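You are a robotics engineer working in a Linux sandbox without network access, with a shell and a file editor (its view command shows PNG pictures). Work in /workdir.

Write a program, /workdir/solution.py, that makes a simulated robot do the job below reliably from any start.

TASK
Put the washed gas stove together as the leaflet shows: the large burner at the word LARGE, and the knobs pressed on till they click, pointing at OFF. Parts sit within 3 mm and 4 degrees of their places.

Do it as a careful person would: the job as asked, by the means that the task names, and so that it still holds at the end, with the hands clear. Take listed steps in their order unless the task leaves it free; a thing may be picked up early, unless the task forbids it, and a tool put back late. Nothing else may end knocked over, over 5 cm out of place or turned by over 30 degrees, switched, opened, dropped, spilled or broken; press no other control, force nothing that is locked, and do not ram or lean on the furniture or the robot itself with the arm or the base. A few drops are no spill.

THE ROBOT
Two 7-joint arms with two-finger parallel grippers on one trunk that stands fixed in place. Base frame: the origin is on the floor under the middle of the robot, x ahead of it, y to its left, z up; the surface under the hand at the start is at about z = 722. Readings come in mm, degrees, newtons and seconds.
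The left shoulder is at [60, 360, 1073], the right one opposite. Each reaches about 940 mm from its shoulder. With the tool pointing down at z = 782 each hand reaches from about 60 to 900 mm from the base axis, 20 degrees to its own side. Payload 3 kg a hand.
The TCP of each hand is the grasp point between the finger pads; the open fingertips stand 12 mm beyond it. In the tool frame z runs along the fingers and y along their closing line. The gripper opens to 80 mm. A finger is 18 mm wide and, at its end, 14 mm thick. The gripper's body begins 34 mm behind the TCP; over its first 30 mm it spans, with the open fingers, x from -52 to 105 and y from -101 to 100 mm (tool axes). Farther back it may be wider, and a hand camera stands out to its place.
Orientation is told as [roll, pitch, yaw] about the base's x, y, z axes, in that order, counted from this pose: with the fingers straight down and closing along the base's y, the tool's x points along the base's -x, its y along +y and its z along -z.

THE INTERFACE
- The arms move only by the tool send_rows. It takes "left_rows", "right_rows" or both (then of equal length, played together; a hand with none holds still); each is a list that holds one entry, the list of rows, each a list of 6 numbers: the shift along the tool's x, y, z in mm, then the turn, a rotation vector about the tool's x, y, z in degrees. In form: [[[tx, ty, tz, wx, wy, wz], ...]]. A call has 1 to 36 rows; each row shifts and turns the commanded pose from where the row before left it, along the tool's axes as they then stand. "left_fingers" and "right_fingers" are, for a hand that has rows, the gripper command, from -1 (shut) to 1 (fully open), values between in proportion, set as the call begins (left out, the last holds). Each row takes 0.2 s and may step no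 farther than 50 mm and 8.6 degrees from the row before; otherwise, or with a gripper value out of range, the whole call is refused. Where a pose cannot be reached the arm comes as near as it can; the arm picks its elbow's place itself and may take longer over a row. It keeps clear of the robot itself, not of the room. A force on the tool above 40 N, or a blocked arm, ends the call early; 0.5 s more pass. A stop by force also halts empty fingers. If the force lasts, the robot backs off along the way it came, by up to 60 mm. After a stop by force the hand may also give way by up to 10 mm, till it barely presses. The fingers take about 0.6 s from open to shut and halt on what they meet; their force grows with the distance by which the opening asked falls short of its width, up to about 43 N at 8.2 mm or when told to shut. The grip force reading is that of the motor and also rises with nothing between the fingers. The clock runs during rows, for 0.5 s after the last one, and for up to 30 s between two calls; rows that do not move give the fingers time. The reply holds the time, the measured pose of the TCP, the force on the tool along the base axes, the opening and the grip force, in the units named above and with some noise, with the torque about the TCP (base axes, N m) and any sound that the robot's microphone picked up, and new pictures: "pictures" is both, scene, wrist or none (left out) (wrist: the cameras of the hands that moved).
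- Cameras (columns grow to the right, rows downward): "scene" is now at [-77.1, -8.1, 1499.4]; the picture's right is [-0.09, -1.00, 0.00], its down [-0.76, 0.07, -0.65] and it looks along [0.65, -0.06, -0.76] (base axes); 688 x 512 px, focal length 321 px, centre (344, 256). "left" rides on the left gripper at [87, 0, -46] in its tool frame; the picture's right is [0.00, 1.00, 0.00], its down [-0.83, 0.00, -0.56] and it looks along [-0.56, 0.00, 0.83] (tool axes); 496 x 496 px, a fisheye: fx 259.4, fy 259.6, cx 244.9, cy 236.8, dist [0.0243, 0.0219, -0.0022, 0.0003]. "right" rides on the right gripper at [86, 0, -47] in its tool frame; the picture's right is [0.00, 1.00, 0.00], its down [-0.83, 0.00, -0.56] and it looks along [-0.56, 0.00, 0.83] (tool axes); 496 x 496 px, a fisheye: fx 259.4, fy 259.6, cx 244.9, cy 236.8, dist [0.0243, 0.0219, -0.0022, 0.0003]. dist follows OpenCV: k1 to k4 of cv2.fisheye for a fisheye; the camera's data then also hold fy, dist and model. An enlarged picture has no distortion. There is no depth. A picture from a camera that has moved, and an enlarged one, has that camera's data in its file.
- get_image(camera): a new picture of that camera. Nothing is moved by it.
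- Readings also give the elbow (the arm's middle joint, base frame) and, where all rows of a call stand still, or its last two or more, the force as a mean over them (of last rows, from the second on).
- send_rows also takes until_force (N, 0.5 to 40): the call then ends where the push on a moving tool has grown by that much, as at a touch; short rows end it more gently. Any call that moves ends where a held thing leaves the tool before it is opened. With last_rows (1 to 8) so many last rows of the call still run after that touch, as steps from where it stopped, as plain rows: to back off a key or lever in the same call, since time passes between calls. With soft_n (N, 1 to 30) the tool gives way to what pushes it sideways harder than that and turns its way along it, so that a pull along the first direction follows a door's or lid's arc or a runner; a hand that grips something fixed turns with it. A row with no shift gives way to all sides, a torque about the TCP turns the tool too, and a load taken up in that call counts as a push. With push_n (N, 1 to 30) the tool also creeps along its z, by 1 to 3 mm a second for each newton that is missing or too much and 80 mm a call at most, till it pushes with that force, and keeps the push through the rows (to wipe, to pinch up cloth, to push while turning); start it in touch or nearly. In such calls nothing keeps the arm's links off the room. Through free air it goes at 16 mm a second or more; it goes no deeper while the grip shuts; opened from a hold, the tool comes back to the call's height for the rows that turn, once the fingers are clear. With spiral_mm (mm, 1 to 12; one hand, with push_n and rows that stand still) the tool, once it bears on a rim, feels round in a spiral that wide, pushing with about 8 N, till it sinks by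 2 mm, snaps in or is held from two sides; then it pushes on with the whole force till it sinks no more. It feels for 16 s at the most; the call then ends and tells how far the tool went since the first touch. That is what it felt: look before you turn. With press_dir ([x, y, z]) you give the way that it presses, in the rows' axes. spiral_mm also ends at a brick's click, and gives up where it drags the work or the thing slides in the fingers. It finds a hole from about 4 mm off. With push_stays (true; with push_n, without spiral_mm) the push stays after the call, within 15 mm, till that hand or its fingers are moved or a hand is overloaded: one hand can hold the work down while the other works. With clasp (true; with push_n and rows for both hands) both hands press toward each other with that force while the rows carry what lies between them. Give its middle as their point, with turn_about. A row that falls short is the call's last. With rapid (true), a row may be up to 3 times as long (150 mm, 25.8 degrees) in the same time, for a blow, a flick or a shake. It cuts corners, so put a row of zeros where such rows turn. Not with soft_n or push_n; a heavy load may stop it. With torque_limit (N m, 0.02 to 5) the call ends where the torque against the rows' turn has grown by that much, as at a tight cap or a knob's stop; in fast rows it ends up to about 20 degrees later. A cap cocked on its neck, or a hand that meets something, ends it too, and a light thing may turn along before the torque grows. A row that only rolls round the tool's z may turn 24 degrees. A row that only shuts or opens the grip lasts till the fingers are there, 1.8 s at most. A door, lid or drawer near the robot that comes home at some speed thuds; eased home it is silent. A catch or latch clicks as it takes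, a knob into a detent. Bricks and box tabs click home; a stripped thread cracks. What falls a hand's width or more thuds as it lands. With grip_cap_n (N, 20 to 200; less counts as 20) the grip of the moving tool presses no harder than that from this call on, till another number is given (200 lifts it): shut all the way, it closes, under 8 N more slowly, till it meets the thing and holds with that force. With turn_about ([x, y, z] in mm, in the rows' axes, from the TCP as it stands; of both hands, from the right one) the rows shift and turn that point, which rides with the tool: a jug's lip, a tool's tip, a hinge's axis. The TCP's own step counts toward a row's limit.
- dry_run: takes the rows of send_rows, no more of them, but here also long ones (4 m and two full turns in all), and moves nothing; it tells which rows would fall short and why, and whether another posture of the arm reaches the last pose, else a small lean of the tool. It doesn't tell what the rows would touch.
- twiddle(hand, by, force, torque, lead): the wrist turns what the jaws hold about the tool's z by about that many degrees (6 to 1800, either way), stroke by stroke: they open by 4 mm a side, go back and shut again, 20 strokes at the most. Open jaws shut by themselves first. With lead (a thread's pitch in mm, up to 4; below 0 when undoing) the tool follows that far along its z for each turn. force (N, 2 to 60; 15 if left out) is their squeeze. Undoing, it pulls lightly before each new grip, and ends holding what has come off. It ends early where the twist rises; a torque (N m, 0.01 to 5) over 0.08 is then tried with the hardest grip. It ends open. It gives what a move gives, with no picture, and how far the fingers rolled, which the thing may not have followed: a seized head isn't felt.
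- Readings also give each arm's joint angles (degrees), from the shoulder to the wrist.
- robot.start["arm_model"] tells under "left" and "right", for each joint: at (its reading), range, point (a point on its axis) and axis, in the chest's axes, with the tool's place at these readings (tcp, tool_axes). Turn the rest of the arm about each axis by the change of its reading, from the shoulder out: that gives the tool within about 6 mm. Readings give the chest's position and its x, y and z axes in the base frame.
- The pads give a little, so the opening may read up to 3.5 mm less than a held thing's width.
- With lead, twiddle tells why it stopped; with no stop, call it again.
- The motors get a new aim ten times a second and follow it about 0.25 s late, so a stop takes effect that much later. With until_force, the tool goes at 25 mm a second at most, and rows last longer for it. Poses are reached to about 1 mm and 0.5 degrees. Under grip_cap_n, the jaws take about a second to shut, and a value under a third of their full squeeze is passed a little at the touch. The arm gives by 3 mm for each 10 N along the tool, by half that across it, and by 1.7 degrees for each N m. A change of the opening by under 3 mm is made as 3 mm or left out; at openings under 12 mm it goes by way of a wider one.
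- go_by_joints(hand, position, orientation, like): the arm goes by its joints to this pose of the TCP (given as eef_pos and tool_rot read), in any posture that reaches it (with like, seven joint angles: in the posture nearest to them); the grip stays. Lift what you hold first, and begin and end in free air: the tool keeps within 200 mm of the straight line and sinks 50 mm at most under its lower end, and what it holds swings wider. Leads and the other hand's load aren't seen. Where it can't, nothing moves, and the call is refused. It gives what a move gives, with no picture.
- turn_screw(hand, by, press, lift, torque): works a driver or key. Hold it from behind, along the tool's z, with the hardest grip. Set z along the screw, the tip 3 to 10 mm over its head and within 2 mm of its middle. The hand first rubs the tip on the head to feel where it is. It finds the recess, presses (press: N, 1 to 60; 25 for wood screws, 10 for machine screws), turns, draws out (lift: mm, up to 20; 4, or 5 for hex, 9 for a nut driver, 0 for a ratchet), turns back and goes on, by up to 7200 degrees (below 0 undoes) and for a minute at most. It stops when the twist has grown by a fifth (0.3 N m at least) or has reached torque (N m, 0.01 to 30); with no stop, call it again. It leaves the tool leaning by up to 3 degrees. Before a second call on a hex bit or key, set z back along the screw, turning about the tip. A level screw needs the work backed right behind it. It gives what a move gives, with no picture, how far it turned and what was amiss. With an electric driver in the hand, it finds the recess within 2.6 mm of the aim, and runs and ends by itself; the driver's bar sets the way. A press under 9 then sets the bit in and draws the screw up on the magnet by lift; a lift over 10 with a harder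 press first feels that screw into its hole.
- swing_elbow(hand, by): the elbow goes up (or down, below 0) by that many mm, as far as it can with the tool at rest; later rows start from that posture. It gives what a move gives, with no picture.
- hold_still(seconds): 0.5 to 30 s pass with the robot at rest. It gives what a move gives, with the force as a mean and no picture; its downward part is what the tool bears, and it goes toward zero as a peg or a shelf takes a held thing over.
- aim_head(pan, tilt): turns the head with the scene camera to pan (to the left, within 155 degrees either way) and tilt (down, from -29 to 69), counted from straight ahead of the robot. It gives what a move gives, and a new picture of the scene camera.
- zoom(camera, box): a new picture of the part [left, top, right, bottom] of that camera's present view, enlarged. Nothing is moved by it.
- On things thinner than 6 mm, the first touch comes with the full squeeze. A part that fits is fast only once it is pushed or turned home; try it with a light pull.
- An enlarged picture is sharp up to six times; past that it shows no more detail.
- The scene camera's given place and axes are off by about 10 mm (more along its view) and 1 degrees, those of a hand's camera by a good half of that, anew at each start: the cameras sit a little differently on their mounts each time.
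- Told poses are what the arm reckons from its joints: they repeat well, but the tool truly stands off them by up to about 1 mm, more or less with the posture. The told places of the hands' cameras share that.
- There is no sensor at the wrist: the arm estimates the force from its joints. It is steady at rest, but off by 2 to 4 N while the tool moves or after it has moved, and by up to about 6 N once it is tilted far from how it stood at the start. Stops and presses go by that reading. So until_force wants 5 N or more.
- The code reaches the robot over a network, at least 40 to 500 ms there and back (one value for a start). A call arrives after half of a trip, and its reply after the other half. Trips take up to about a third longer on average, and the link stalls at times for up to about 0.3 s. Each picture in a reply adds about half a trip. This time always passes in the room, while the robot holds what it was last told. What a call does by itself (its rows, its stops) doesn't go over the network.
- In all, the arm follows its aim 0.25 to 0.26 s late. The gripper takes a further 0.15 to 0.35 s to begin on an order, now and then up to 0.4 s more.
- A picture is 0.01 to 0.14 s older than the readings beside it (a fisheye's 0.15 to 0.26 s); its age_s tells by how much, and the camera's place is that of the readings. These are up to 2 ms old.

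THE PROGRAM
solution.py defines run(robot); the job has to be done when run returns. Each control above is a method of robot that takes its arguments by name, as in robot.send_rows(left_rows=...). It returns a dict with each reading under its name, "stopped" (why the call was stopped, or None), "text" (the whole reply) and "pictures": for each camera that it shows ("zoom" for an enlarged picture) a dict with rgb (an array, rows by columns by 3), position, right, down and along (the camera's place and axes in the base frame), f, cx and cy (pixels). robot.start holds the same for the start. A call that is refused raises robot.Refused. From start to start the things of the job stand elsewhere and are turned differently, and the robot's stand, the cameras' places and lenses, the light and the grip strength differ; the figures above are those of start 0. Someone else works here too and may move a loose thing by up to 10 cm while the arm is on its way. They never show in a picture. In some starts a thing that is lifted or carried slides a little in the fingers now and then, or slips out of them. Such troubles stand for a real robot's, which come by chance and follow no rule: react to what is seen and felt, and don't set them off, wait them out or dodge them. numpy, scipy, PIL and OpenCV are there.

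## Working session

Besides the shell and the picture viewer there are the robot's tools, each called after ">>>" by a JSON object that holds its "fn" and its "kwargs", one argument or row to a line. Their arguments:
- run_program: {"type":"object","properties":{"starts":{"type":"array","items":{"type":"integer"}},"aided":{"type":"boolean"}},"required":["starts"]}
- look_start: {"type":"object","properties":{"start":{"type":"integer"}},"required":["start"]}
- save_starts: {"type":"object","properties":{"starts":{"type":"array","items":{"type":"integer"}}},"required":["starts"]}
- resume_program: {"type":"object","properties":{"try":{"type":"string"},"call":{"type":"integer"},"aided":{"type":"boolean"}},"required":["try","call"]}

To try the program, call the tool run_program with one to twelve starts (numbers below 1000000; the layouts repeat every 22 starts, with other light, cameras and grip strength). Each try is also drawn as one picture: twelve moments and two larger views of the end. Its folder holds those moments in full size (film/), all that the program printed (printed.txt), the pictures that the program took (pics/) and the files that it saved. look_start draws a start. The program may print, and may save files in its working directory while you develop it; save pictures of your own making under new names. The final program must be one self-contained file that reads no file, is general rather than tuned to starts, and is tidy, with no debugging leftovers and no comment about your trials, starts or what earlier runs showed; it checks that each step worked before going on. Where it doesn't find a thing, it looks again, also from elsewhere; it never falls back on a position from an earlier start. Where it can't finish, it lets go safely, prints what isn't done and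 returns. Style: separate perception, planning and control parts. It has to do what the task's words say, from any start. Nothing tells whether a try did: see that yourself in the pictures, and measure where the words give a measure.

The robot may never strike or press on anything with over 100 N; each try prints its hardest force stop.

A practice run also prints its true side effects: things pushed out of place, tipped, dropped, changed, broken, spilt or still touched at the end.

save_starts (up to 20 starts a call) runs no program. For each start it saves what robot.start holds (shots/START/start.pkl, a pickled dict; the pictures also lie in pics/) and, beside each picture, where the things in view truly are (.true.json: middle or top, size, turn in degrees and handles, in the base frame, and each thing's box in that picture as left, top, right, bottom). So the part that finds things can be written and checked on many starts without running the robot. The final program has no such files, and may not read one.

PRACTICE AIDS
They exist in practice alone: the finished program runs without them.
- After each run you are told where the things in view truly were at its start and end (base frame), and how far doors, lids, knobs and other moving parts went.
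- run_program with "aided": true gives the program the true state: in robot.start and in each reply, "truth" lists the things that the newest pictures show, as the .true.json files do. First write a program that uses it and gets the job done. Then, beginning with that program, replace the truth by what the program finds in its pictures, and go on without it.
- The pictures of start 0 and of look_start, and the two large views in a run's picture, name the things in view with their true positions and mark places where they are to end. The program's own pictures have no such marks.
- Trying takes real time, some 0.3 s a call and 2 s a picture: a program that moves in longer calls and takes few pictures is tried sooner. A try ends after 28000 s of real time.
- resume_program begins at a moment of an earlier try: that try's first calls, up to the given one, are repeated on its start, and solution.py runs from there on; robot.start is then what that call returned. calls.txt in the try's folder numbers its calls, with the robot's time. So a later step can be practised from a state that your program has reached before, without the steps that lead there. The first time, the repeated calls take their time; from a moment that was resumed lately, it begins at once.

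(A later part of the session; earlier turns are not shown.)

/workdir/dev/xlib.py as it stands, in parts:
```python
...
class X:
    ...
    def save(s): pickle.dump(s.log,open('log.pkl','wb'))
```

>>> {"fn": "run_program", "kwargs": {
  "starts": [200,201,202,203,204,205,206,207,208,209,210]
}}

```text
start 200: the program ran to its end; ended at 1070 s after 565 calls; force stops 0; side effects: none; picture: runs/041_start200/film.png
truly, at the start (base frame, mm): drip pan middle [267.0, 636.0, 729.0], turned -94.0 degrees; large burner base middle [663.0, 546.0, 739.0], turned 73.0 degrees; large flame ring middle [721.0, 248.0, 731.0], turned -89.0 degrees; large burner cap middle [367.0, 820.0, 731.0], turned -72.0 degrees; pan support middle [446.0, -175.0, 753.0], turned -81.0 degrees; drip pan middle [466.0, 627.0, 729.0], turned -77.0 degrees; small burner base middle [674.0, 440.0, 739.0], turned -84.0 degrees; small flame ring middle [749.0, 88.0, 731.0], turned -168.0 degrees; small burner cap middle [610.0, 864.0, 731.0], turned 8.0 degrees; pan support middle [632.0, -131.0, 753.0], turned -76.0 degrees; drip pan middle [688.0, 730.0, 729.0], turned 1.0 degrees; small burner base middle [702.0, 355.0, 739.0], turned -22.0 degrees; small flame ring middle [885.0, 76.0, 731.0], turned 96.0 degrees; small burner cap middle [481.0, 877.0, 731.0], turned 132.0 degrees; pan support middle [869.0, -173.0, 753.0], turned 91.0 degrees; stove knob middle [481.0, -305.0, 737.0], turned 73.0 degrees
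truly, at the end (base frame, mm): drip pan middle [492.0, 54.0, 801.0], turned 178.0 degrees; large burner base middle [406.0, 425.0, 813.0], turned 76.0 degrees; large flame ring middle [406.0, 425.0, 833.0], turned -61.0 degrees; large burner cap middle [405.0, 425.0, 842.0], turned -118.0 degrees; pan support middle [406.0, 424.0, 828.0], turned 13.0 degrees; drip pan middle [531.0, 259.0, 801.0], turned -94.0 degrees; small burner base middle [492.0, 53.0, 813.0], turned -27.0 degrees; small flame ring middle [492.0, 53.0, 833.0], turned -109.0 degrees; small burner cap middle [492.0, 53.0, 842.0], turned -69.0 degrees; pan support middle [492.0, 54.0, 828.0], turned -77.0 degrees; drip pan middle [405.0, 424.0, 801.0], turned -16.0 degrees; small burner base middle [532.0, 259.0, 813.0], turned 52.0 degrees; small flame ring middle [532.0, 260.0, 833.0], turned -121.0 degrees; small burner cap middle [532.0, 259.0, 842.0], turned 70.0 degrees; pan support middle [531.0, 259.0, 828.0], turned 103.0 degrees; stove knob middle [344.0, 281.0, 811.0], turned -77.0 degrees
Setback: the right arm can't reach a place to look from.
Setback: the left arm was stopped (stopped in row 6 (left hand): the held thing left the tool; the commanded pose is now the measured one).
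Setback: the left arm was stopped (stopped in row 19 (left hand): the held thing left the tool; the commanded pose is now the measured one).
The stove is put together.

start 201: the program ran to its end; ended at 926 s after 499 calls; force stops 0; side effects: none; picture: runs/041_start201/film.png
truly, at the start (base frame, mm): drip pan middle [452.0, 535.0, 732.0], turned -179.0 degrees; large burner base middle [828.0, 109.0, 741.0], turned -14.0 degrees; large flame ring middle [754.0, -195.0, 733.0], turned -160.0 degrees; large burner cap middle [622.0, 464.0, 733.0], turned -29.0 degrees; pan support middle [360.0, -438.0, 756.0], turned -77.0 degrees; drip pan middle [556.0, 336.0, 732.0], turned -7.0 degrees; small burner base middle [787.0, 17.0, 741.0], turned 72.0 degrees; small flame ring middle [794.0, -366.0, 733.0], turned 1.0 degrees; small burner cap middle [419.0, 298.0, 733.0], turned -70.0 degrees; pan support middle [560.0, -466.0, 756.0], turned -100.0 degrees; drip pan middle [902.0, 291.0, 732.0], turned 152.0 degrees; small burner base middle [767.0, -91.0, 741.0], turned -105.0 degrees; small flame ring middle [712.0, -365.0, 733.0], turned -89.0 degrees; small burner cap middle [431.0, 388.0, 733.0], turned -83.0 degrees; pan support middle [802.0, -530.0, 756.0], turned 146.0 degrees; stove knob middle [311.0, -617.0, 739.0], turned 53.0 degrees
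truly, at the end (base frame, mm): drip pan middle [481.0, -259.0, 804.0], turned 99.0 degrees; large burner base middle [527.0, 118.0, 815.0], turned -21.0 degrees; large flame ring middle [527.0, 118.0, 835.0], turned 148.0 degrees; large burner cap middle [527.0, 119.0, 844.0], turned -66.0 degrees; pan support middle [528.0, 119.0, 831.0], turned -97.0 degrees; drip pan middle [589.0, -81.0, 804.0], turned -44.0 degrees; small burner base middle [588.0, -81.0, 815.0], turned 65.0 degrees; small flame ring middle [480.0, -259.0, 835.0], turned 8.0 degrees; small burner cap middle [481.0, -259.0, 844.0], turned -107.0 degrees; pan support middle [481.0, -259.0, 831.0], turned -97.0 degrees; drip pan middle [528.0, 118.0, 804.0], turned 130.0 degrees; small burner base middle [480.0, -259.0, 815.0], turned 174.0 degrees; small flame ring middle [589.0, -81.0, 835.0], turned -172.0 degrees; small burner cap middle [589.0, -81.0, 844.0], turned -121.0 degrees; pan support middle [590.0, -80.0, 831.0], turned 173.0 degrees; stove knob middle [421.0, 6.0, 813.0], turned -97.0 degrees
Setback: the knob is no longer where it was seen.
The stove is put together.

start 202: the program ran to its end; ended at 1513 s after 613 calls; force stops 0; side effects: none; picture: runs/041_start202/film.png
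truly, at the start (base frame, mm): drip pan middle [533.0, 391.0, 733.0], turned -107.0 degrees; large burner base middle [838.0, 171.0, 743.0], turned -101.0 degrees; large flame ring middle [750.0, -192.0, 735.0], turned 180.0 degrees; large burner cap middle [578.0, 597.0, 734.0], turned 80.0 degrees; pan support middle [339.0, -400.0, 757.0], turned 48.0 degrees; drip pan middle [711.0, 335.0, 733.0], turned -108.0 degrees; small burner base middle [818.0, 84.0, 743.0], turned 169.0 degrees; small flame ring middle [680.0, -382.0, 735.0], turned 167.0 degrees; small burner cap middle [863.0, 496.0, 734.0], turned 18.0 degrees; pan support middle [533.0, -411.0, 757.0], turned 74.0 degrees; drip pan middle [936.0, 299.0, 733.0], turned -109.0 degrees; small burner base middle [823.0, -1.0, 743.0], turned -18.0 degrees; small flame ring middle [723.0, -309.0, 735.0], turned -129.0 degrees; small burner cap middle [749.0, 576.0, 734.0], turned 93.0 degrees; pan support middle [755.0, -544.0, 757.0], turned 13.0 degrees; stove knob middle [266.0, -547.0, 741.0], turned -168.0 degrees
truly, at the end (base frame, mm): drip pan middle [562.0, 173.0, 805.0], turned -120.0 degrees; large burner base middle [562.0, 174.0, 817.0], turned 36.0 degrees; large flame ring middle [562.0, 173.0, 837.0], turned 107.0 degrees; large burner cap middle [562.0, 174.0, 845.0], turned 37.0 degrees; pan support middle [479.0, -198.0, 832.0], turned 78.0 degrees; drip pan middle [602.0, -32.0, 805.0], turned -106.0 degrees; small burner base middle [477.0, -197.0, 817.0], turned 141.0 degrees; small flame ring middle [602.0, -31.0, 837.0], turned 141.0 degrees; small burner cap middle [477.0, -197.0, 845.0], turned -40.0 degrees; pan support middle [561.0, 173.0, 832.0], turned 167.0 degrees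; drip pan middle [478.0, -197.0, 805.0], turned -136.0 degrees; small burner base middle [602.0, -30.0, 817.0], turned -129.0 degrees; small flame ring middle [477.0, -197.0, 837.0], turned 176.0 degrees; small burner cap middle [603.0, -31.0, 845.0], turned 35.0 degrees; pan support middle [602.0, -31.0, 832.0], turned 78.0 degrees; stove knob middle [444.0, 72.0, 815.0], turned -103.0 degrees
Setback: the left arm was stopped (stopped in row 4 (left hand): the held thing left the tool; the commanded pose is now the measured one).
Setback: the right arm was stopped (stopped in row 4 (right hand): the held thing left the tool; the commanded pose is now the measured one).
Setback: the right arm was stopped (stopped in row 7 (right hand): the held thing left the tool; the commanded pose is now the measured one).
The stove is put together.

start 203: the program ran to its end; ended at 985 s after 483 calls; force stops 0; side effects: none; picture: runs/041_start203/film.png
truly, at the start (base frame, mm): drip pan middle [388.0, 385.0, 723.0], turned -84.0 degrees; large burner base middle [752.0, 250.0, 732.0], turned 94.0 degrees; large flame ring middle [747.0, -92.0, 724.0], turned -104.0 degrees; large burner cap middle [587.0, 551.0, 724.0], turned -44.0 degrees; pan support middle [381.0, -459.0, 747.0], turned -168.0 degrees; drip pan middle [578.0, 374.0, 723.0], turned 170.0 degrees; small burner base middle [773.0, 153.0, 732.0], turned -113.0 degrees; small flame ring middle [759.0, -230.0, 724.0], turned -91.0 degrees; small burner cap middle [437.0, 520.0, 724.0], turned -123.0 degrees; pan support middle [607.0, -456.0, 747.0], turned -80.0 degrees; drip pan middle [877.0, 394.0, 723.0], turned -82.0 degrees; small burner base middle [782.0, 53.0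, 732.0], turned -67.0 degrees; small flame ring middle [820.0, -499.0, 724.0], turned -148.0 degrees; small burner cap middle [337.0, 561.0, 724.0], turned 114.0 degrees; pan support middle [906.0, -355.0, 747.0], turned -12.0 degrees; stove knob middle [342.0, -666.0, 730.0], turned -142.0 degrees
truly, at the end (base frame, mm): drip pan middle [559.0, -26.0, 795.0], turned -130.0 degrees; large burner base middle [478.0, 165.0, 806.0], turned 64.0 degrees; large flame ring middle [479.0, 166.0, 826.0], turned -136.0 degrees; large burner cap middle [479.0, 167.0, 835.0], turned -90.0 degrees; pan support middle [479.0, 166.0, 822.0], turned -91.0 degrees; drip pan middle [472.0, -215.0, 795.0], turned 110.0 degrees; small burner base middle [560.0, -27.0, 806.0], turned -145.0 degrees; small flame ring middle [472.0, -215.0, 826.0], turned -77.0 degrees; small burner cap middle [472.0, -214.0, 835.0], turned 173.0 degrees; pan support middle [472.0, -214.0, 822.0], turned -91.0 degrees; drip pan middle [479.0, 166.0, 795.0], turned -113.0 degrees; small burner base middle [472.0, -215.0, 806.0], turned -143.0 degrees; small flame ring middle [560.0, -26.0, 826.0], turned -104.0 degrees; small burner cap middle [561.0, -26.0, 835.0], turned 38.0 degrees; pan support middle [560.0, -26.0, 822.0], turned -1.0 degrees; stove knob middle [382.0, -88.0, 804.0], turned -91.0 degrees
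Setback: the left arm was stopped (stopped in row 20 (left hand): the held thing left the tool; the commanded pose is now the measured one).
The stove is put together.

start 204: the program ran to its end; ended at 997 s after 455 calls; force stops 0; side effects: none; picture: runs/041_start204/film.png
truly, at the start (base frame, mm): drip pan middle [492.0, 426.0, 723.0], turned -74.0 degrees; large burner base middle [792.0, 251.0, 733.0], turned -91.0 degrees; large flame ring middle [782.0, -63.0, 725.0], turned -89.0 degrees; large burner cap middle [381.0, 609.0, 724.0], turned 6.0 degrees; pan support middle [411.0, -424.0, 747.0], turned -83.0 degrees; drip pan middle [693.0, 411.0, 723.0], turned -84.0 degrees; small burner base middle [759.0, 173.0, 733.0], turned 4.0 degrees; small flame ring middle [783.0, -153.0, 725.0], turned -74.0 degrees; small burner cap middle [508.0, 588.0, 724.0], turned 98.0 degrees; pan support middle [602.0, -389.0, 747.0], turned -92.0 degrees; drip pan middle [928.0, 416.0, 723.0], turned -158.0 degrees; small burner base middle [785.0, 62.0, 733.0], turned -149.0 degrees; small flame ring middle [763.0, -247.0, 725.0], turned -45.0 degrees; small burner cap middle [690.0, 557.0, 724.0], turned 96.0 degrees; pan support middle [825.0, -423.0, 747.0], turned 88.0 degrees; stove knob middle [369.0, -564.0, 731.0], turned 144.0 degrees
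truly, at the end (base frame, mm): drip pan middle [503.0, -180.0, 795.0], turned -134.0 degrees; large burner base middle [507.0, 199.0, 807.0], turned -17.0 degrees; large flame ring middle [507.0, 199.0, 827.0], turned 42.0 degrees; large burner cap middle [507.0, 199.0, 835.0], turned -54.0 degrees; pan support middle [506.0, 200.0, 822.0], turned -1.0 degrees; drip pan middle [507.0, 200.0, 795.0], turned -115.0 degrees; small burner base middle [503.0, -180.0, 807.0], turned 63.0 degrees; small flame ring middle [504.0, -180.0, 827.0], turned -60.0 degrees; small burner cap middle [503.0, -181.0, 835.0], turned 22.0 degrees; pan support middle [504.0, -180.0, 822.0], turned -91.0 degrees; drip pan middle [590.0, 9.0, 795.0], turned 172.0 degrees; small burner base middle [590.0, 8.0, 807.0], turned -180.0 degrees; small flame ring middle [590.0, 9.0, 827.0], turned -46.0 degrees; small burner cap middle [590.0, 8.0, 835.0], turned 36.0 degrees; pan support middle [590.0, 9.0, 822.0], turned 89.0 degrees; stove knob middle [414.0, 75.0, 805.0], turned -90.0 degrees
The stove is put together.

start 205: the program ran to its end; ended at 966 s after 477 calls; force stops 0; side effects: none; picture: runs/041_start205/film.png
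truly, at the start (base frame, mm): drip pan middle [423.0, 491.0, 721.0], turned -88.0 degrees; large burner base middle [826.0, 409.0, 731.0], turned -65.0 degrees; large flame ring middle [811.0, 83.0, 723.0], turned -81.0 degrees; large burner cap middle [526.0, 743.0, 723.0], turned 85.0 degrees; pan support middle [455.0, -270.0, 745.0], turned -99.0 degrees; drip pan middle [632.0, 543.0, 721.0], turned -89.0 degrees; small burner base middle [779.0, 260.0, 731.0], turned 99.0 degrees; small flame ring middle [838.0, -96.0, 723.0], turned -79.0 degrees; small burner cap middle [610.0, 688.0, 723.0], turned -19.0 degrees; pan support middle [682.0, -304.0, 745.0], turned -87.0 degrees; drip pan middle [867.0, 609.0, 721.0], turned -54.0 degrees; small burner base middle [803.0, 173.0, 731.0], turned -87.0 degrees; small flame ring middle [822.0, -201.0, 723.0], turned 0.0 degrees; small burner cap middle [398.0, 675.0, 723.0], turned 153.0 degrees; pan support middle [933.0, -326.0, 745.0], turned 81.0 degrees; stove knob middle [476.0, -458.0, 729.0], turned 13.0 degrees
truly, at the end (base frame, mm): drip pan middle [532.0, 308.0, 793.0], turned -101.0 degrees; large burner base middle [532.0, 307.0, 805.0], turned -77.0 degrees; large flame ring middle [532.0, 307.0, 825.0], turned -63.0 degrees; large burner cap middle [531.0, 308.0, 834.0], turned 42.0 degrees; pan support middle [548.0, -72.0, 820.0], turned -87.0 degrees; drip pan middle [625.0, 120.0, 793.0], turned -118.0 degrees; small burner base middle [624.0, 121.0, 805.0], turned -154.0 degrees; small flame ring middle [624.0, 121.0, 825.0], turned -46.0 degrees; small burner cap middle [547.0, -71.0, 834.0], turned -92.0 degrees; pan support middle [626.0, 120.0, 820.0], turned -87.0 degrees;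 drip pan middle [548.0, -72.0, 793.0], turned -112.0 degrees; small burner base middle [547.0, -72.0, 805.0], turned 36.0 degrees; small flame ring middle [547.0, -72.0, 825.0], turned -13.0 degrees; small burner cap middle [625.0, 122.0, 834.0], turned 81.0 degrees; pan support middle [533.0, 308.0, 820.0], turned 93.0 degrees; stove knob middle [450.0, 49.0, 803.0], turned -88.0 degrees
The pan support at the middle burner needs centring.
The stove is put together.

start 206: the program ran to its end; ended at 1059 s after 515 calls; force stops 0; side effects: none; picture: runs/041_start206/film.png
truly, at the start (base frame, mm): drip pan middle [370.0, 648.0, 728.0], turned -90.0 degrees; large burner base middle [753.0, 540.0, 738.0], turned -90.0 degrees; large flame ring middle [748.0, 179.0, 730.0], turned -67.0 degrees; large burner cap middle [313.0, 804.0, 730.0], turned -39.0 degrees; pan support middle [407.0, -102.0, 752.0], turned -89.0 degrees; drip pan middle [556.0, 657.0, 728.0], turned -86.0 degrees; small burner base middle [752.0, 404.0, 738.0], turned -63.0 degrees; small flame ring middle [754.0, 82.0, 730.0], turned 166.0 degrees; small burner cap middle [497.0, 801.0, 730.0], turned -121.0 degrees; pan support middle [614.0, -115.0, 752.0], turned -85.0 degrees; drip pan middle [863.0, 687.0, 728.0], turned 16.0 degrees; small burner base middle [755.0, 282.0, 738.0], turned 22.0 degrees; small flame ring middle [762.0, -30.0, 730.0], turned 86.0 degrees; small burner cap middle [681.0, 708.0, 730.0], turned -159.0 degrees; pan support middle [840.0, -193.0, 752.0], turned 40.0 degrees; stove knob middle [412.0, -305.0, 736.0], turned 54.0 degrees
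truly, at the end (base frame, mm): drip pan middle [479.0, 469.0, 800.0], turned -72.0 degrees; large burner base middle [479.0, 469.0, 812.0], turned -89.0 degrees; large flame ring middle [478.0, 470.0, 832.0], turned -20.0 degrees; large burner cap middle [477.0, 469.0, 841.0], turned -83.0 degrees; pan support middle [571.0, 283.0, 827.0], turned 2.0 degrees; drip pan middle [493.0, 91.0, 800.0], turned -115.0 degrees; small burner base middle [570.0, 283.0, 812.0], turned 30.0 degrees; small flame ring middle [570.0, 283.0, 832.0], turned -103.0 degrees; small burner cap middle [569.0, 283.0, 841.0], turned -179.0 degrees; pan support middle [479.0, 469.0, 827.0], turned 2.0 degrees; drip pan middle [571.0, 283.0, 800.0], turned -12.0 degrees; small burner base middle [492.0, 90.0, 812.0], turned -19.0 degrees; small flame ring middle [492.0, 90.0, 832.0], turned 43.0 degrees; small burner cap middle [493.0, 90.0, 841.0], turned 143.0 degrees; pan support middle [493.0, 90.0, 827.0], turned 92.0 degrees; stove knob middle [391.0, 341.0, 810.0], turned -88.0 degrees
Setback: the hand met something on its way to the small burner base.
Setback: the left arm was stopped (stopped in row 5 (left hand): the held thing left the tool; the commanded pose is now the measured one).
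The stove is put together.

start 207: the program ran to its end; ended at 916 s after 448 calls; force stops 0; side effects: none; picture: runs/041_start207/film.png
truly, at the start (base frame, mm): drip pan middle [431.0, 334.0, 719.0], turned 168.0 degrees; large burner base middle [773.0, 116.0, 728.0], turned 99.0 degrees; large flame ring middle [800.0, -111.0, 720.0], turned -95.0 degrees; large burner cap middle [390.0, 541.0, 720.0], turned -69.0 degrees; pan support middle [442.0, -510.0, 743.0], turned -46.0 degrees; drip pan middle [609.0, 540.0, 719.0], turned 106.0 degrees; small burner base middle [855.0, 253.0, 728.0], turned -65.0 degrees; small flame ring middle [787.0, -207.0, 720.0], turned 42.0 degrees; small burner cap middle [711.0, 232.0, 720.0], turned 20.0 degrees; pan support middle [736.0, -436.0, 743.0], turned -177.0 degrees; drip pan middle [744.0, 370.0, 719.0], turned -78.0 degrees; small burner base middle [796.0, -10.0, 728.0], turned -12.0 degrees; small flame ring middle [889.0, -291.0, 720.0], turned -106.0 degrees; small burner cap middle [302.0, 515.0, 720.0], turned 36.0 degrees; pan support middle [913.0, -455.0, 743.0], turned 104.0 degrees; stove knob middle [492.0, -653.0, 726.0], turned 80.0 degrees
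truly, at the end (base frame, mm): drip pan middle [595.0, -63.0, 791.0], turned 132.0 degrees; large burner base middle [481.0, 110.0, 803.0], turned 49.0 degrees; large flame ring middle [481.0, 110.0, 822.0], turned -55.0 degrees; large burner cap middle [480.0, 110.0, 831.0], turned -119.0 degrees; pan support middle [595.0, -63.0, 818.0], turned 9.0 degrees; drip pan middle [481.0, 111.0, 791.0], turned 55.0 degrees; small burner base middle [596.0, -63.0, 803.0], turned -72.0 degrees; small flame ring middle [543.0, -265.0, 822.0], turned -84.0 degrees; small burner cap middle [596.0, -62.0, 831.0], turned 30.0 degrees; pan support middle [543.0, -264.0, 818.0], turned -171.0 degrees; drip pan middle [543.0, -265.0, 791.0], turned -128.0 degrees; small burner base middle [544.0, -265.0, 803.0], turned -47.0 degrees; small flame ring middle [595.0, -63.0, 822.0], turned -81.0 degrees; small burner cap middle [544.0, -264.0, 831.0], turned -180.0 degrees; pan support middle [480.0, 112.0, 818.0], turned -171.0 degrees; stove knob middle [421.0, -92.0, 800.0], turned -80.0 degrees
The stove is put together.

start 208: the program ran to its end; ended at 911 s after 496 calls; force stops 0; side effects: none; picture: runs/041_start208/film.png
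truly, at the start (base frame, mm): drip pan middle [401.0, 516.0, 733.0], turned -96.0 degrees; large burner base middle [600.0, 444.0, 742.0], turned 94.0 degrees; large flame ring middle [717.0, 50.0, 734.0], turned -108.0 degrees; large burner cap middle [391.0, 720.0, 734.0], turned 179.0 degrees; pan support middle [368.0, -276.0, 757.0], turned 173.0 degrees; drip pan middle [649.0, 696.0, 733.0], turned -9.0 degrees; small burner base middle [758.0, 282.0, 742.0], turned 81.0 degrees; small flame ring middle [705.0, -120.0, 734.0], turned 21.0 degrees; small burner cap middle [568.0, 547.0, 734.0], turned -85.0 degrees; pan support middle [545.0, -289.0, 757.0], turned -76.0 degrees; drip pan middle [814.0, 479.0, 733.0], turned -63.0 degrees; small burner base middle [742.0, 137.0, 742.0], turned -96.0 degrees; small flame ring middle [824.0, -199.0, 734.0], turned 87.0 degrees; small burner cap middle [478.0, 643.0, 734.0], turned -1.0 degrees; pan support middle [785.0, -350.0, 757.0], turned -63.0 degrees; stove knob middle [335.0, -386.0, 740.0], turned 95.0 degrees
truly, at the end (base frame, mm): drip pan middle [553.0, 109.0, 805.0], turned -143.0 degrees; large burner base middle [476.0, 304.0, 816.0], turned 17.0 degrees; large flame ring middle [475.0, 303.0, 836.0], turned -11.0 degrees; large burner cap middle [476.0, 303.0, 845.0], turned 146.0 degrees; pan support middle [476.0, 302.0, 832.0], turned 177.0 degrees; drip pan middle [461.0, -77.0, 805.0], turned -92.0 degrees; small burner base middle [553.0, 109.0, 816.0], turned 49.0 degrees; small flame ring middle [553.0, 109.0, 836.0], turned -56.0 degrees; small burner cap middle [553.0, 109.0, 845.0], turned -132.0 degrees; pan support middle [461.0, -77.0, 832.0], turned -93.0 degrees; drip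 pan middle [475.0, 303.0, 805.0], turned -82.0 degrees; small burner base middle [460.0, -77.0, 816.0], turned -39.0 degrees; small flame ring middle [460.0, -77.0, 836.0], turned 114.0 degrees; small burner cap middle [459.0, -77.0, 845.0], turned -78.0 degrees; pan support middle [554.0, 107.0, 832.0], turned -2.0 degrees; stove knob middle [379.0, 182.0, 814.0], turned -92.0 degrees
Setback: the left arm was stopped (stopped in row 4 (left hand): the held thing left the tool; the commanded pose is now the measured one).
The pan support at the middle burner needs centring.
The stove is put together.

start 209: the program ran to its end; ended at 923 s after 484 calls; force stops 0; side effects: none; picture: runs/041_start209/film.png
truly, at the start (base frame, mm): drip pan middle [462.0, 437.0, 726.0], turned 0.0 degrees; large burner base middle [883.0, 313.0, 736.0], turned 119.0 degrees; large flame ring middle [783.0, -40.0, 728.0], turned -166.0 degrees; large burner cap middle [521.0, 657.0, 727.0], turned -87.0 degrees; pan support middle [378.0, -345.0, 750.0], turned -81.0 degrees; drip pan middle [649.0, 393.0, 726.0], turned -96.0 degrees; small burner base middle [797.0, 204.0, 736.0], turned 139.0 degrees; small flame ring middle [794.0, -131.0, 728.0], turned -87.0 degrees; small burner cap middle [694.0, 531.0, 727.0], turned -47.0 degrees; pan support middle [575.0, -362.0, 750.0], turned -87.0 degrees; drip pan middle [850.0, 497.0, 726.0], turned -105.0 degrees; small burner base middle [820.0, 72.0, 736.0], turned -74.0 degrees; small flame ring middle [723.0, -242.0, 728.0], turned -12.0 degrees; small burner cap middle [766.0, 355.0, 727.0], turned -11.0 degrees; pan support middle [841.0, -414.0, 750.0], turned -51.0 degrees; stove knob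 middle [303.0, -600.0, 734.0], turned -92.0 degrees
truly, at the end (base frame, mm): drip pan middle [491.0, -158.0, 798.0], turned -51.0 degrees; large burner base middle [534.0, 220.0, 810.0], turned 112.0 degrees; large flame ring middle [534.0, 220.0, 830.0], turned 143.0 degrees; large burner cap middle [534.0, 220.0, 838.0], turned -139.0 degrees; pan support middle [533.0, 221.0, 825.0], turned -6.0 degrees; drip pan middle [596.0, 22.0, 798.0], turned -106.0 degrees; small burner base middle [490.0, -158.0, 810.0], turned -153.0 degrees; small flame ring middle [490.0, -158.0, 830.0], turned 11.0 degrees; small burner cap middle [490.0, -157.0, 838.0], turned -110.0 degrees; pan support middle [492.0, -157.0, 825.0], turned -96.0 degrees; drip pan middle [533.0, 221.0, 798.0], turned -132.0 degrees; small burner base middle [596.0, 21.0, 810.0], turned -66.0 degrees; small flame ring middle [596.0, 21.0, 830.0], turned -109.0 degrees; small burner cap middle [597.0, 21.0, 838.0], turned -17.0 degrees; pan support middle [596.0, 21.0, 825.0], turned -6.0 degrees; stove knob middle [421.0, 42.0, 807.0], turned -96.0 degrees
Setback: the right arm was stopped (stopped in row 4 (right hand): the held thing left the tool; the commanded pose is now the measured one).
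The stove is put together.

start 210: the program ran to its end; ended at 869 s after 477 calls; force stops 0; side effects: none; picture: runs/041_start210/film.png
truly, at the start (base frame, mm): drip pan middle [330.0, 298.0, 718.0], turned -71.0 degrees; large burner base middle [704.0, 233.0, 728.0], turned 33.0 degrees; large flame ring middle [739.0, -156.0, 720.0], turned -78.0 degrees; large burner cap middle [329.0, 524.0, 720.0], turned -135.0 degrees; pan support middle [421.0, -449.0, 742.0], turned -80.0 degrees; drip pan middle [534.0, 340.0, 718.0], turned -94.0 degrees; small burner base middle [728.0, 111.0, 728.0], turned -117.0 degrees; small flame ring middle [774.0, -267.0, 720.0], turned -97.0 degrees; small burner cap middle [358.0, 439.0, 720.0], turned -94.0 degrees; pan support middle [657.0, -480.0, 742.0], turned -91.0 degrees; drip pan middle [836.0, 364.0, 718.0], turned -170.0 degrees; small burner base middle [733.0, -21.0, 728.0], turned -70.0 degrees; small flame ring middle [921.0, -288.0, 720.0], turned 167.0 degrees; small burner cap middle [478.0, 521.0, 720.0], turned -14.0 degrees; pan support middle [837.0, -447.0, 742.0], turned 105.0 degrees; stove knob middle [527.0, -668.0, 726.0], turned -78.0 degrees
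truly, at the end (base frame, mm): drip pan middle [452.0, 117.0, 790.0], turned -64.0 degrees; large burner base middle [452.0, 118.0, 802.0], turned 72.0 degrees; large flame ring middle [451.0, 117.0, 822.0], turned -130.0 degrees; large burner cap middle [451.0, 117.0, 831.0], turned 158.0 degrees; pan support middle [563.0, -59.0, 817.0], turned -82.0 degrees; drip pan middle [562.0, -59.0, 790.0], turned -139.0 degrees; small burner base middle [504.0, -258.0, 802.0], turned -80.0 degrees; small flame ring middle [504.0, -258.0, 822.0], turned -179.0 degrees; small burner cap middle [562.0, -59.0, 831.0], turned -146.0 degrees; pan support middle [451.0, 118.0, 817.0], turned 8.0 degrees; drip pan middle [503.0, -258.0, 790.0], turned 142.0 degrees; small burner base middle [561.0, -59.0, 802.0], turned -153.0 degrees; small flame ring middle [562.0, -59.0, 822.0], turned 145.0 degrees; small burner cap middle [503.0, -259.0, 831.0], turned -63.0 degrees; pan support middle [504.0, -258.0, 817.0], turned 98.0 degrees; stove knob middle [395.0, -147.0, 800.0], turned -82.0 degrees
Setback: the left arm was stopped (stopped in row 5 (left hand): the held thing left the tool; the commanded pose is now the measured one).
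The stove is put together.
```

```bash
cd /workdir && ls runs | tail -15 && ls runs/041_start200 runs/041_start200/film && cat src/*.py | diff - solution.py && echo same && wc -l solution.py
```

```text
038_start186
039_start184
040_start181
040_start185
041_start200
041_start201
041_start202
041_start203
041_start204
041_start205
041_start206
041_start207
041_start208
041_start209
041_start210
runs/041_start200:
calls.txt
film
film.png
pics
printed.txt
solution.py

runs/041_start200/film:
00_0s.png
01_36s.png
02_75s.png
03_129s.png
04_184s.png
05_266s.png
06_331s.png
07_463s.png
08_647s.png
09_798s.png
10_939s.png
11_1070s.png
same
2414 solution.py
```

View /workdir/runs/041_start200/film.png

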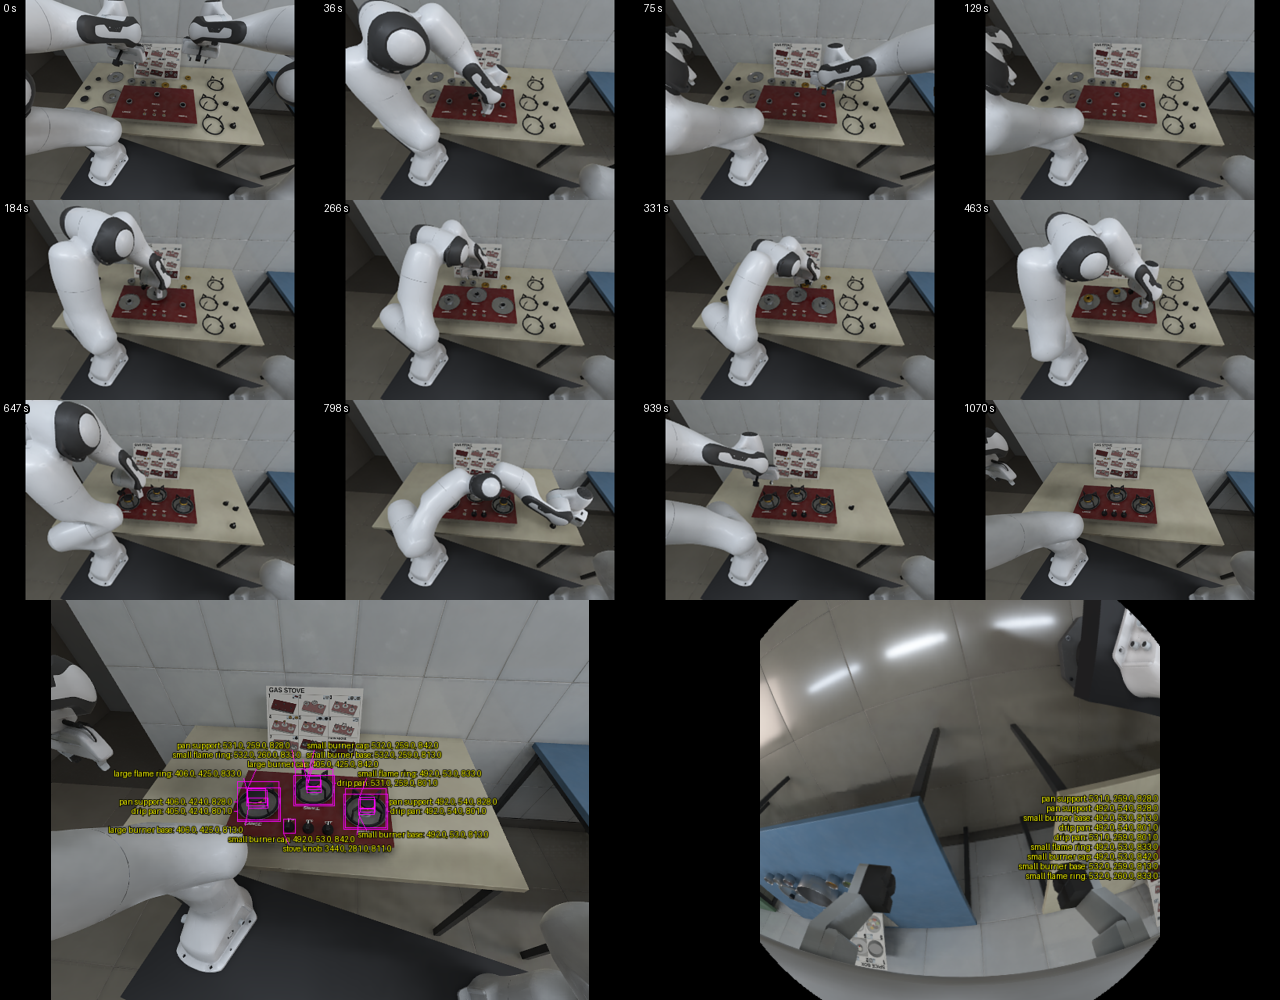

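```bash
cd /workdir && python3 -c "
from PIL import Image
import glob
for f in sorted(glob.glob('runs/041_start*/film.png')):
    print(f, Image.open(f).size)
"; ls runs/041_start200/pics | tail -8; cat runs/041_start200/printed.txt
```

```text
runs/041_start200/film.png (1280, 1000)
runs/041_start201/film.png (1280, 1000)
runs/041_start202/film.png (1280, 1000)
runs/041_start203/film.png (1280, 1000)
runs/041_start204/film.png (1280, 1000)
runs/041_start205/film.png (1280, 1000)
runs/041_start206/film.png (1280, 1000)
runs/041_start207/film.png (1280, 1000)
runs/041_start208/film.png (1280, 1000)
runs/041_start209/film.png (1280, 1000)
runs/041_start210/film.png (1280, 1000)
608_left.json
608_left.png
612_left.json
612_left.png
615_left.json
615_left.png
618_left.json
618_left.png
Setback: the right arm can't reach a place to look from.
Setback: the left arm was stopped (stopped in row 6 (left hand): the held thing left the tool; the commanded pose is now the measured one).
Setback: the left arm was stopped (stopped in row 19 (left hand): the held thing left the tool; the commanded pose is now the measured one).
The stove is put together.
```

```bash
cd /workdir && cat > dev/mont_end.py <<'EOF'
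import sys, glob, os
from PIL import Image, ImageDraw
run=sys.argv[1]
dirs=sorted(glob.glob(f'runs/{run}_start*'))
k=int(sys.argv[2]) if len(sys.argv)>2 else -1
W=496
M=Image.new('RGB',(W*4,W*3))
for i,d in enumerate(dirs):
    ps=sorted(glob.glob(d+'/pics/*.png'), key=lambda p:int(os.path.basename(p).split('_')[0]))
    im=Image.open(ps[k]).convert('RGB').resize((W,W))
    ImageDraw.Draw(im).text((5,5),d[-3:]+' '+os.path.basename(ps[k]),fill=(255,255,0))
    M.paste(im,((i%4)*W,(i//4)*W))
M.save(f'dev/end_{run}_{abs(k)}.png')
EOF
python3 dev/mont_end.py 041 -1; python3 dev/mont_end.py 041 -4; ls runs/041_start201/pics | sort -n | tail -16; python3 -c "
from PIL import Image
print(Image.open('runs/041_start200/film/11_1070s.png').size)"
```

```text
520_right.json
520_right.png
523_right.json
523_right.png
527_right.json
527_right.png
530_right.json
530_right.png
533_right.json
533_right.png
537_right.json
537_right.png
540_right.json
540_right.png
544_right.json
544_right.png
(640, 400)
```

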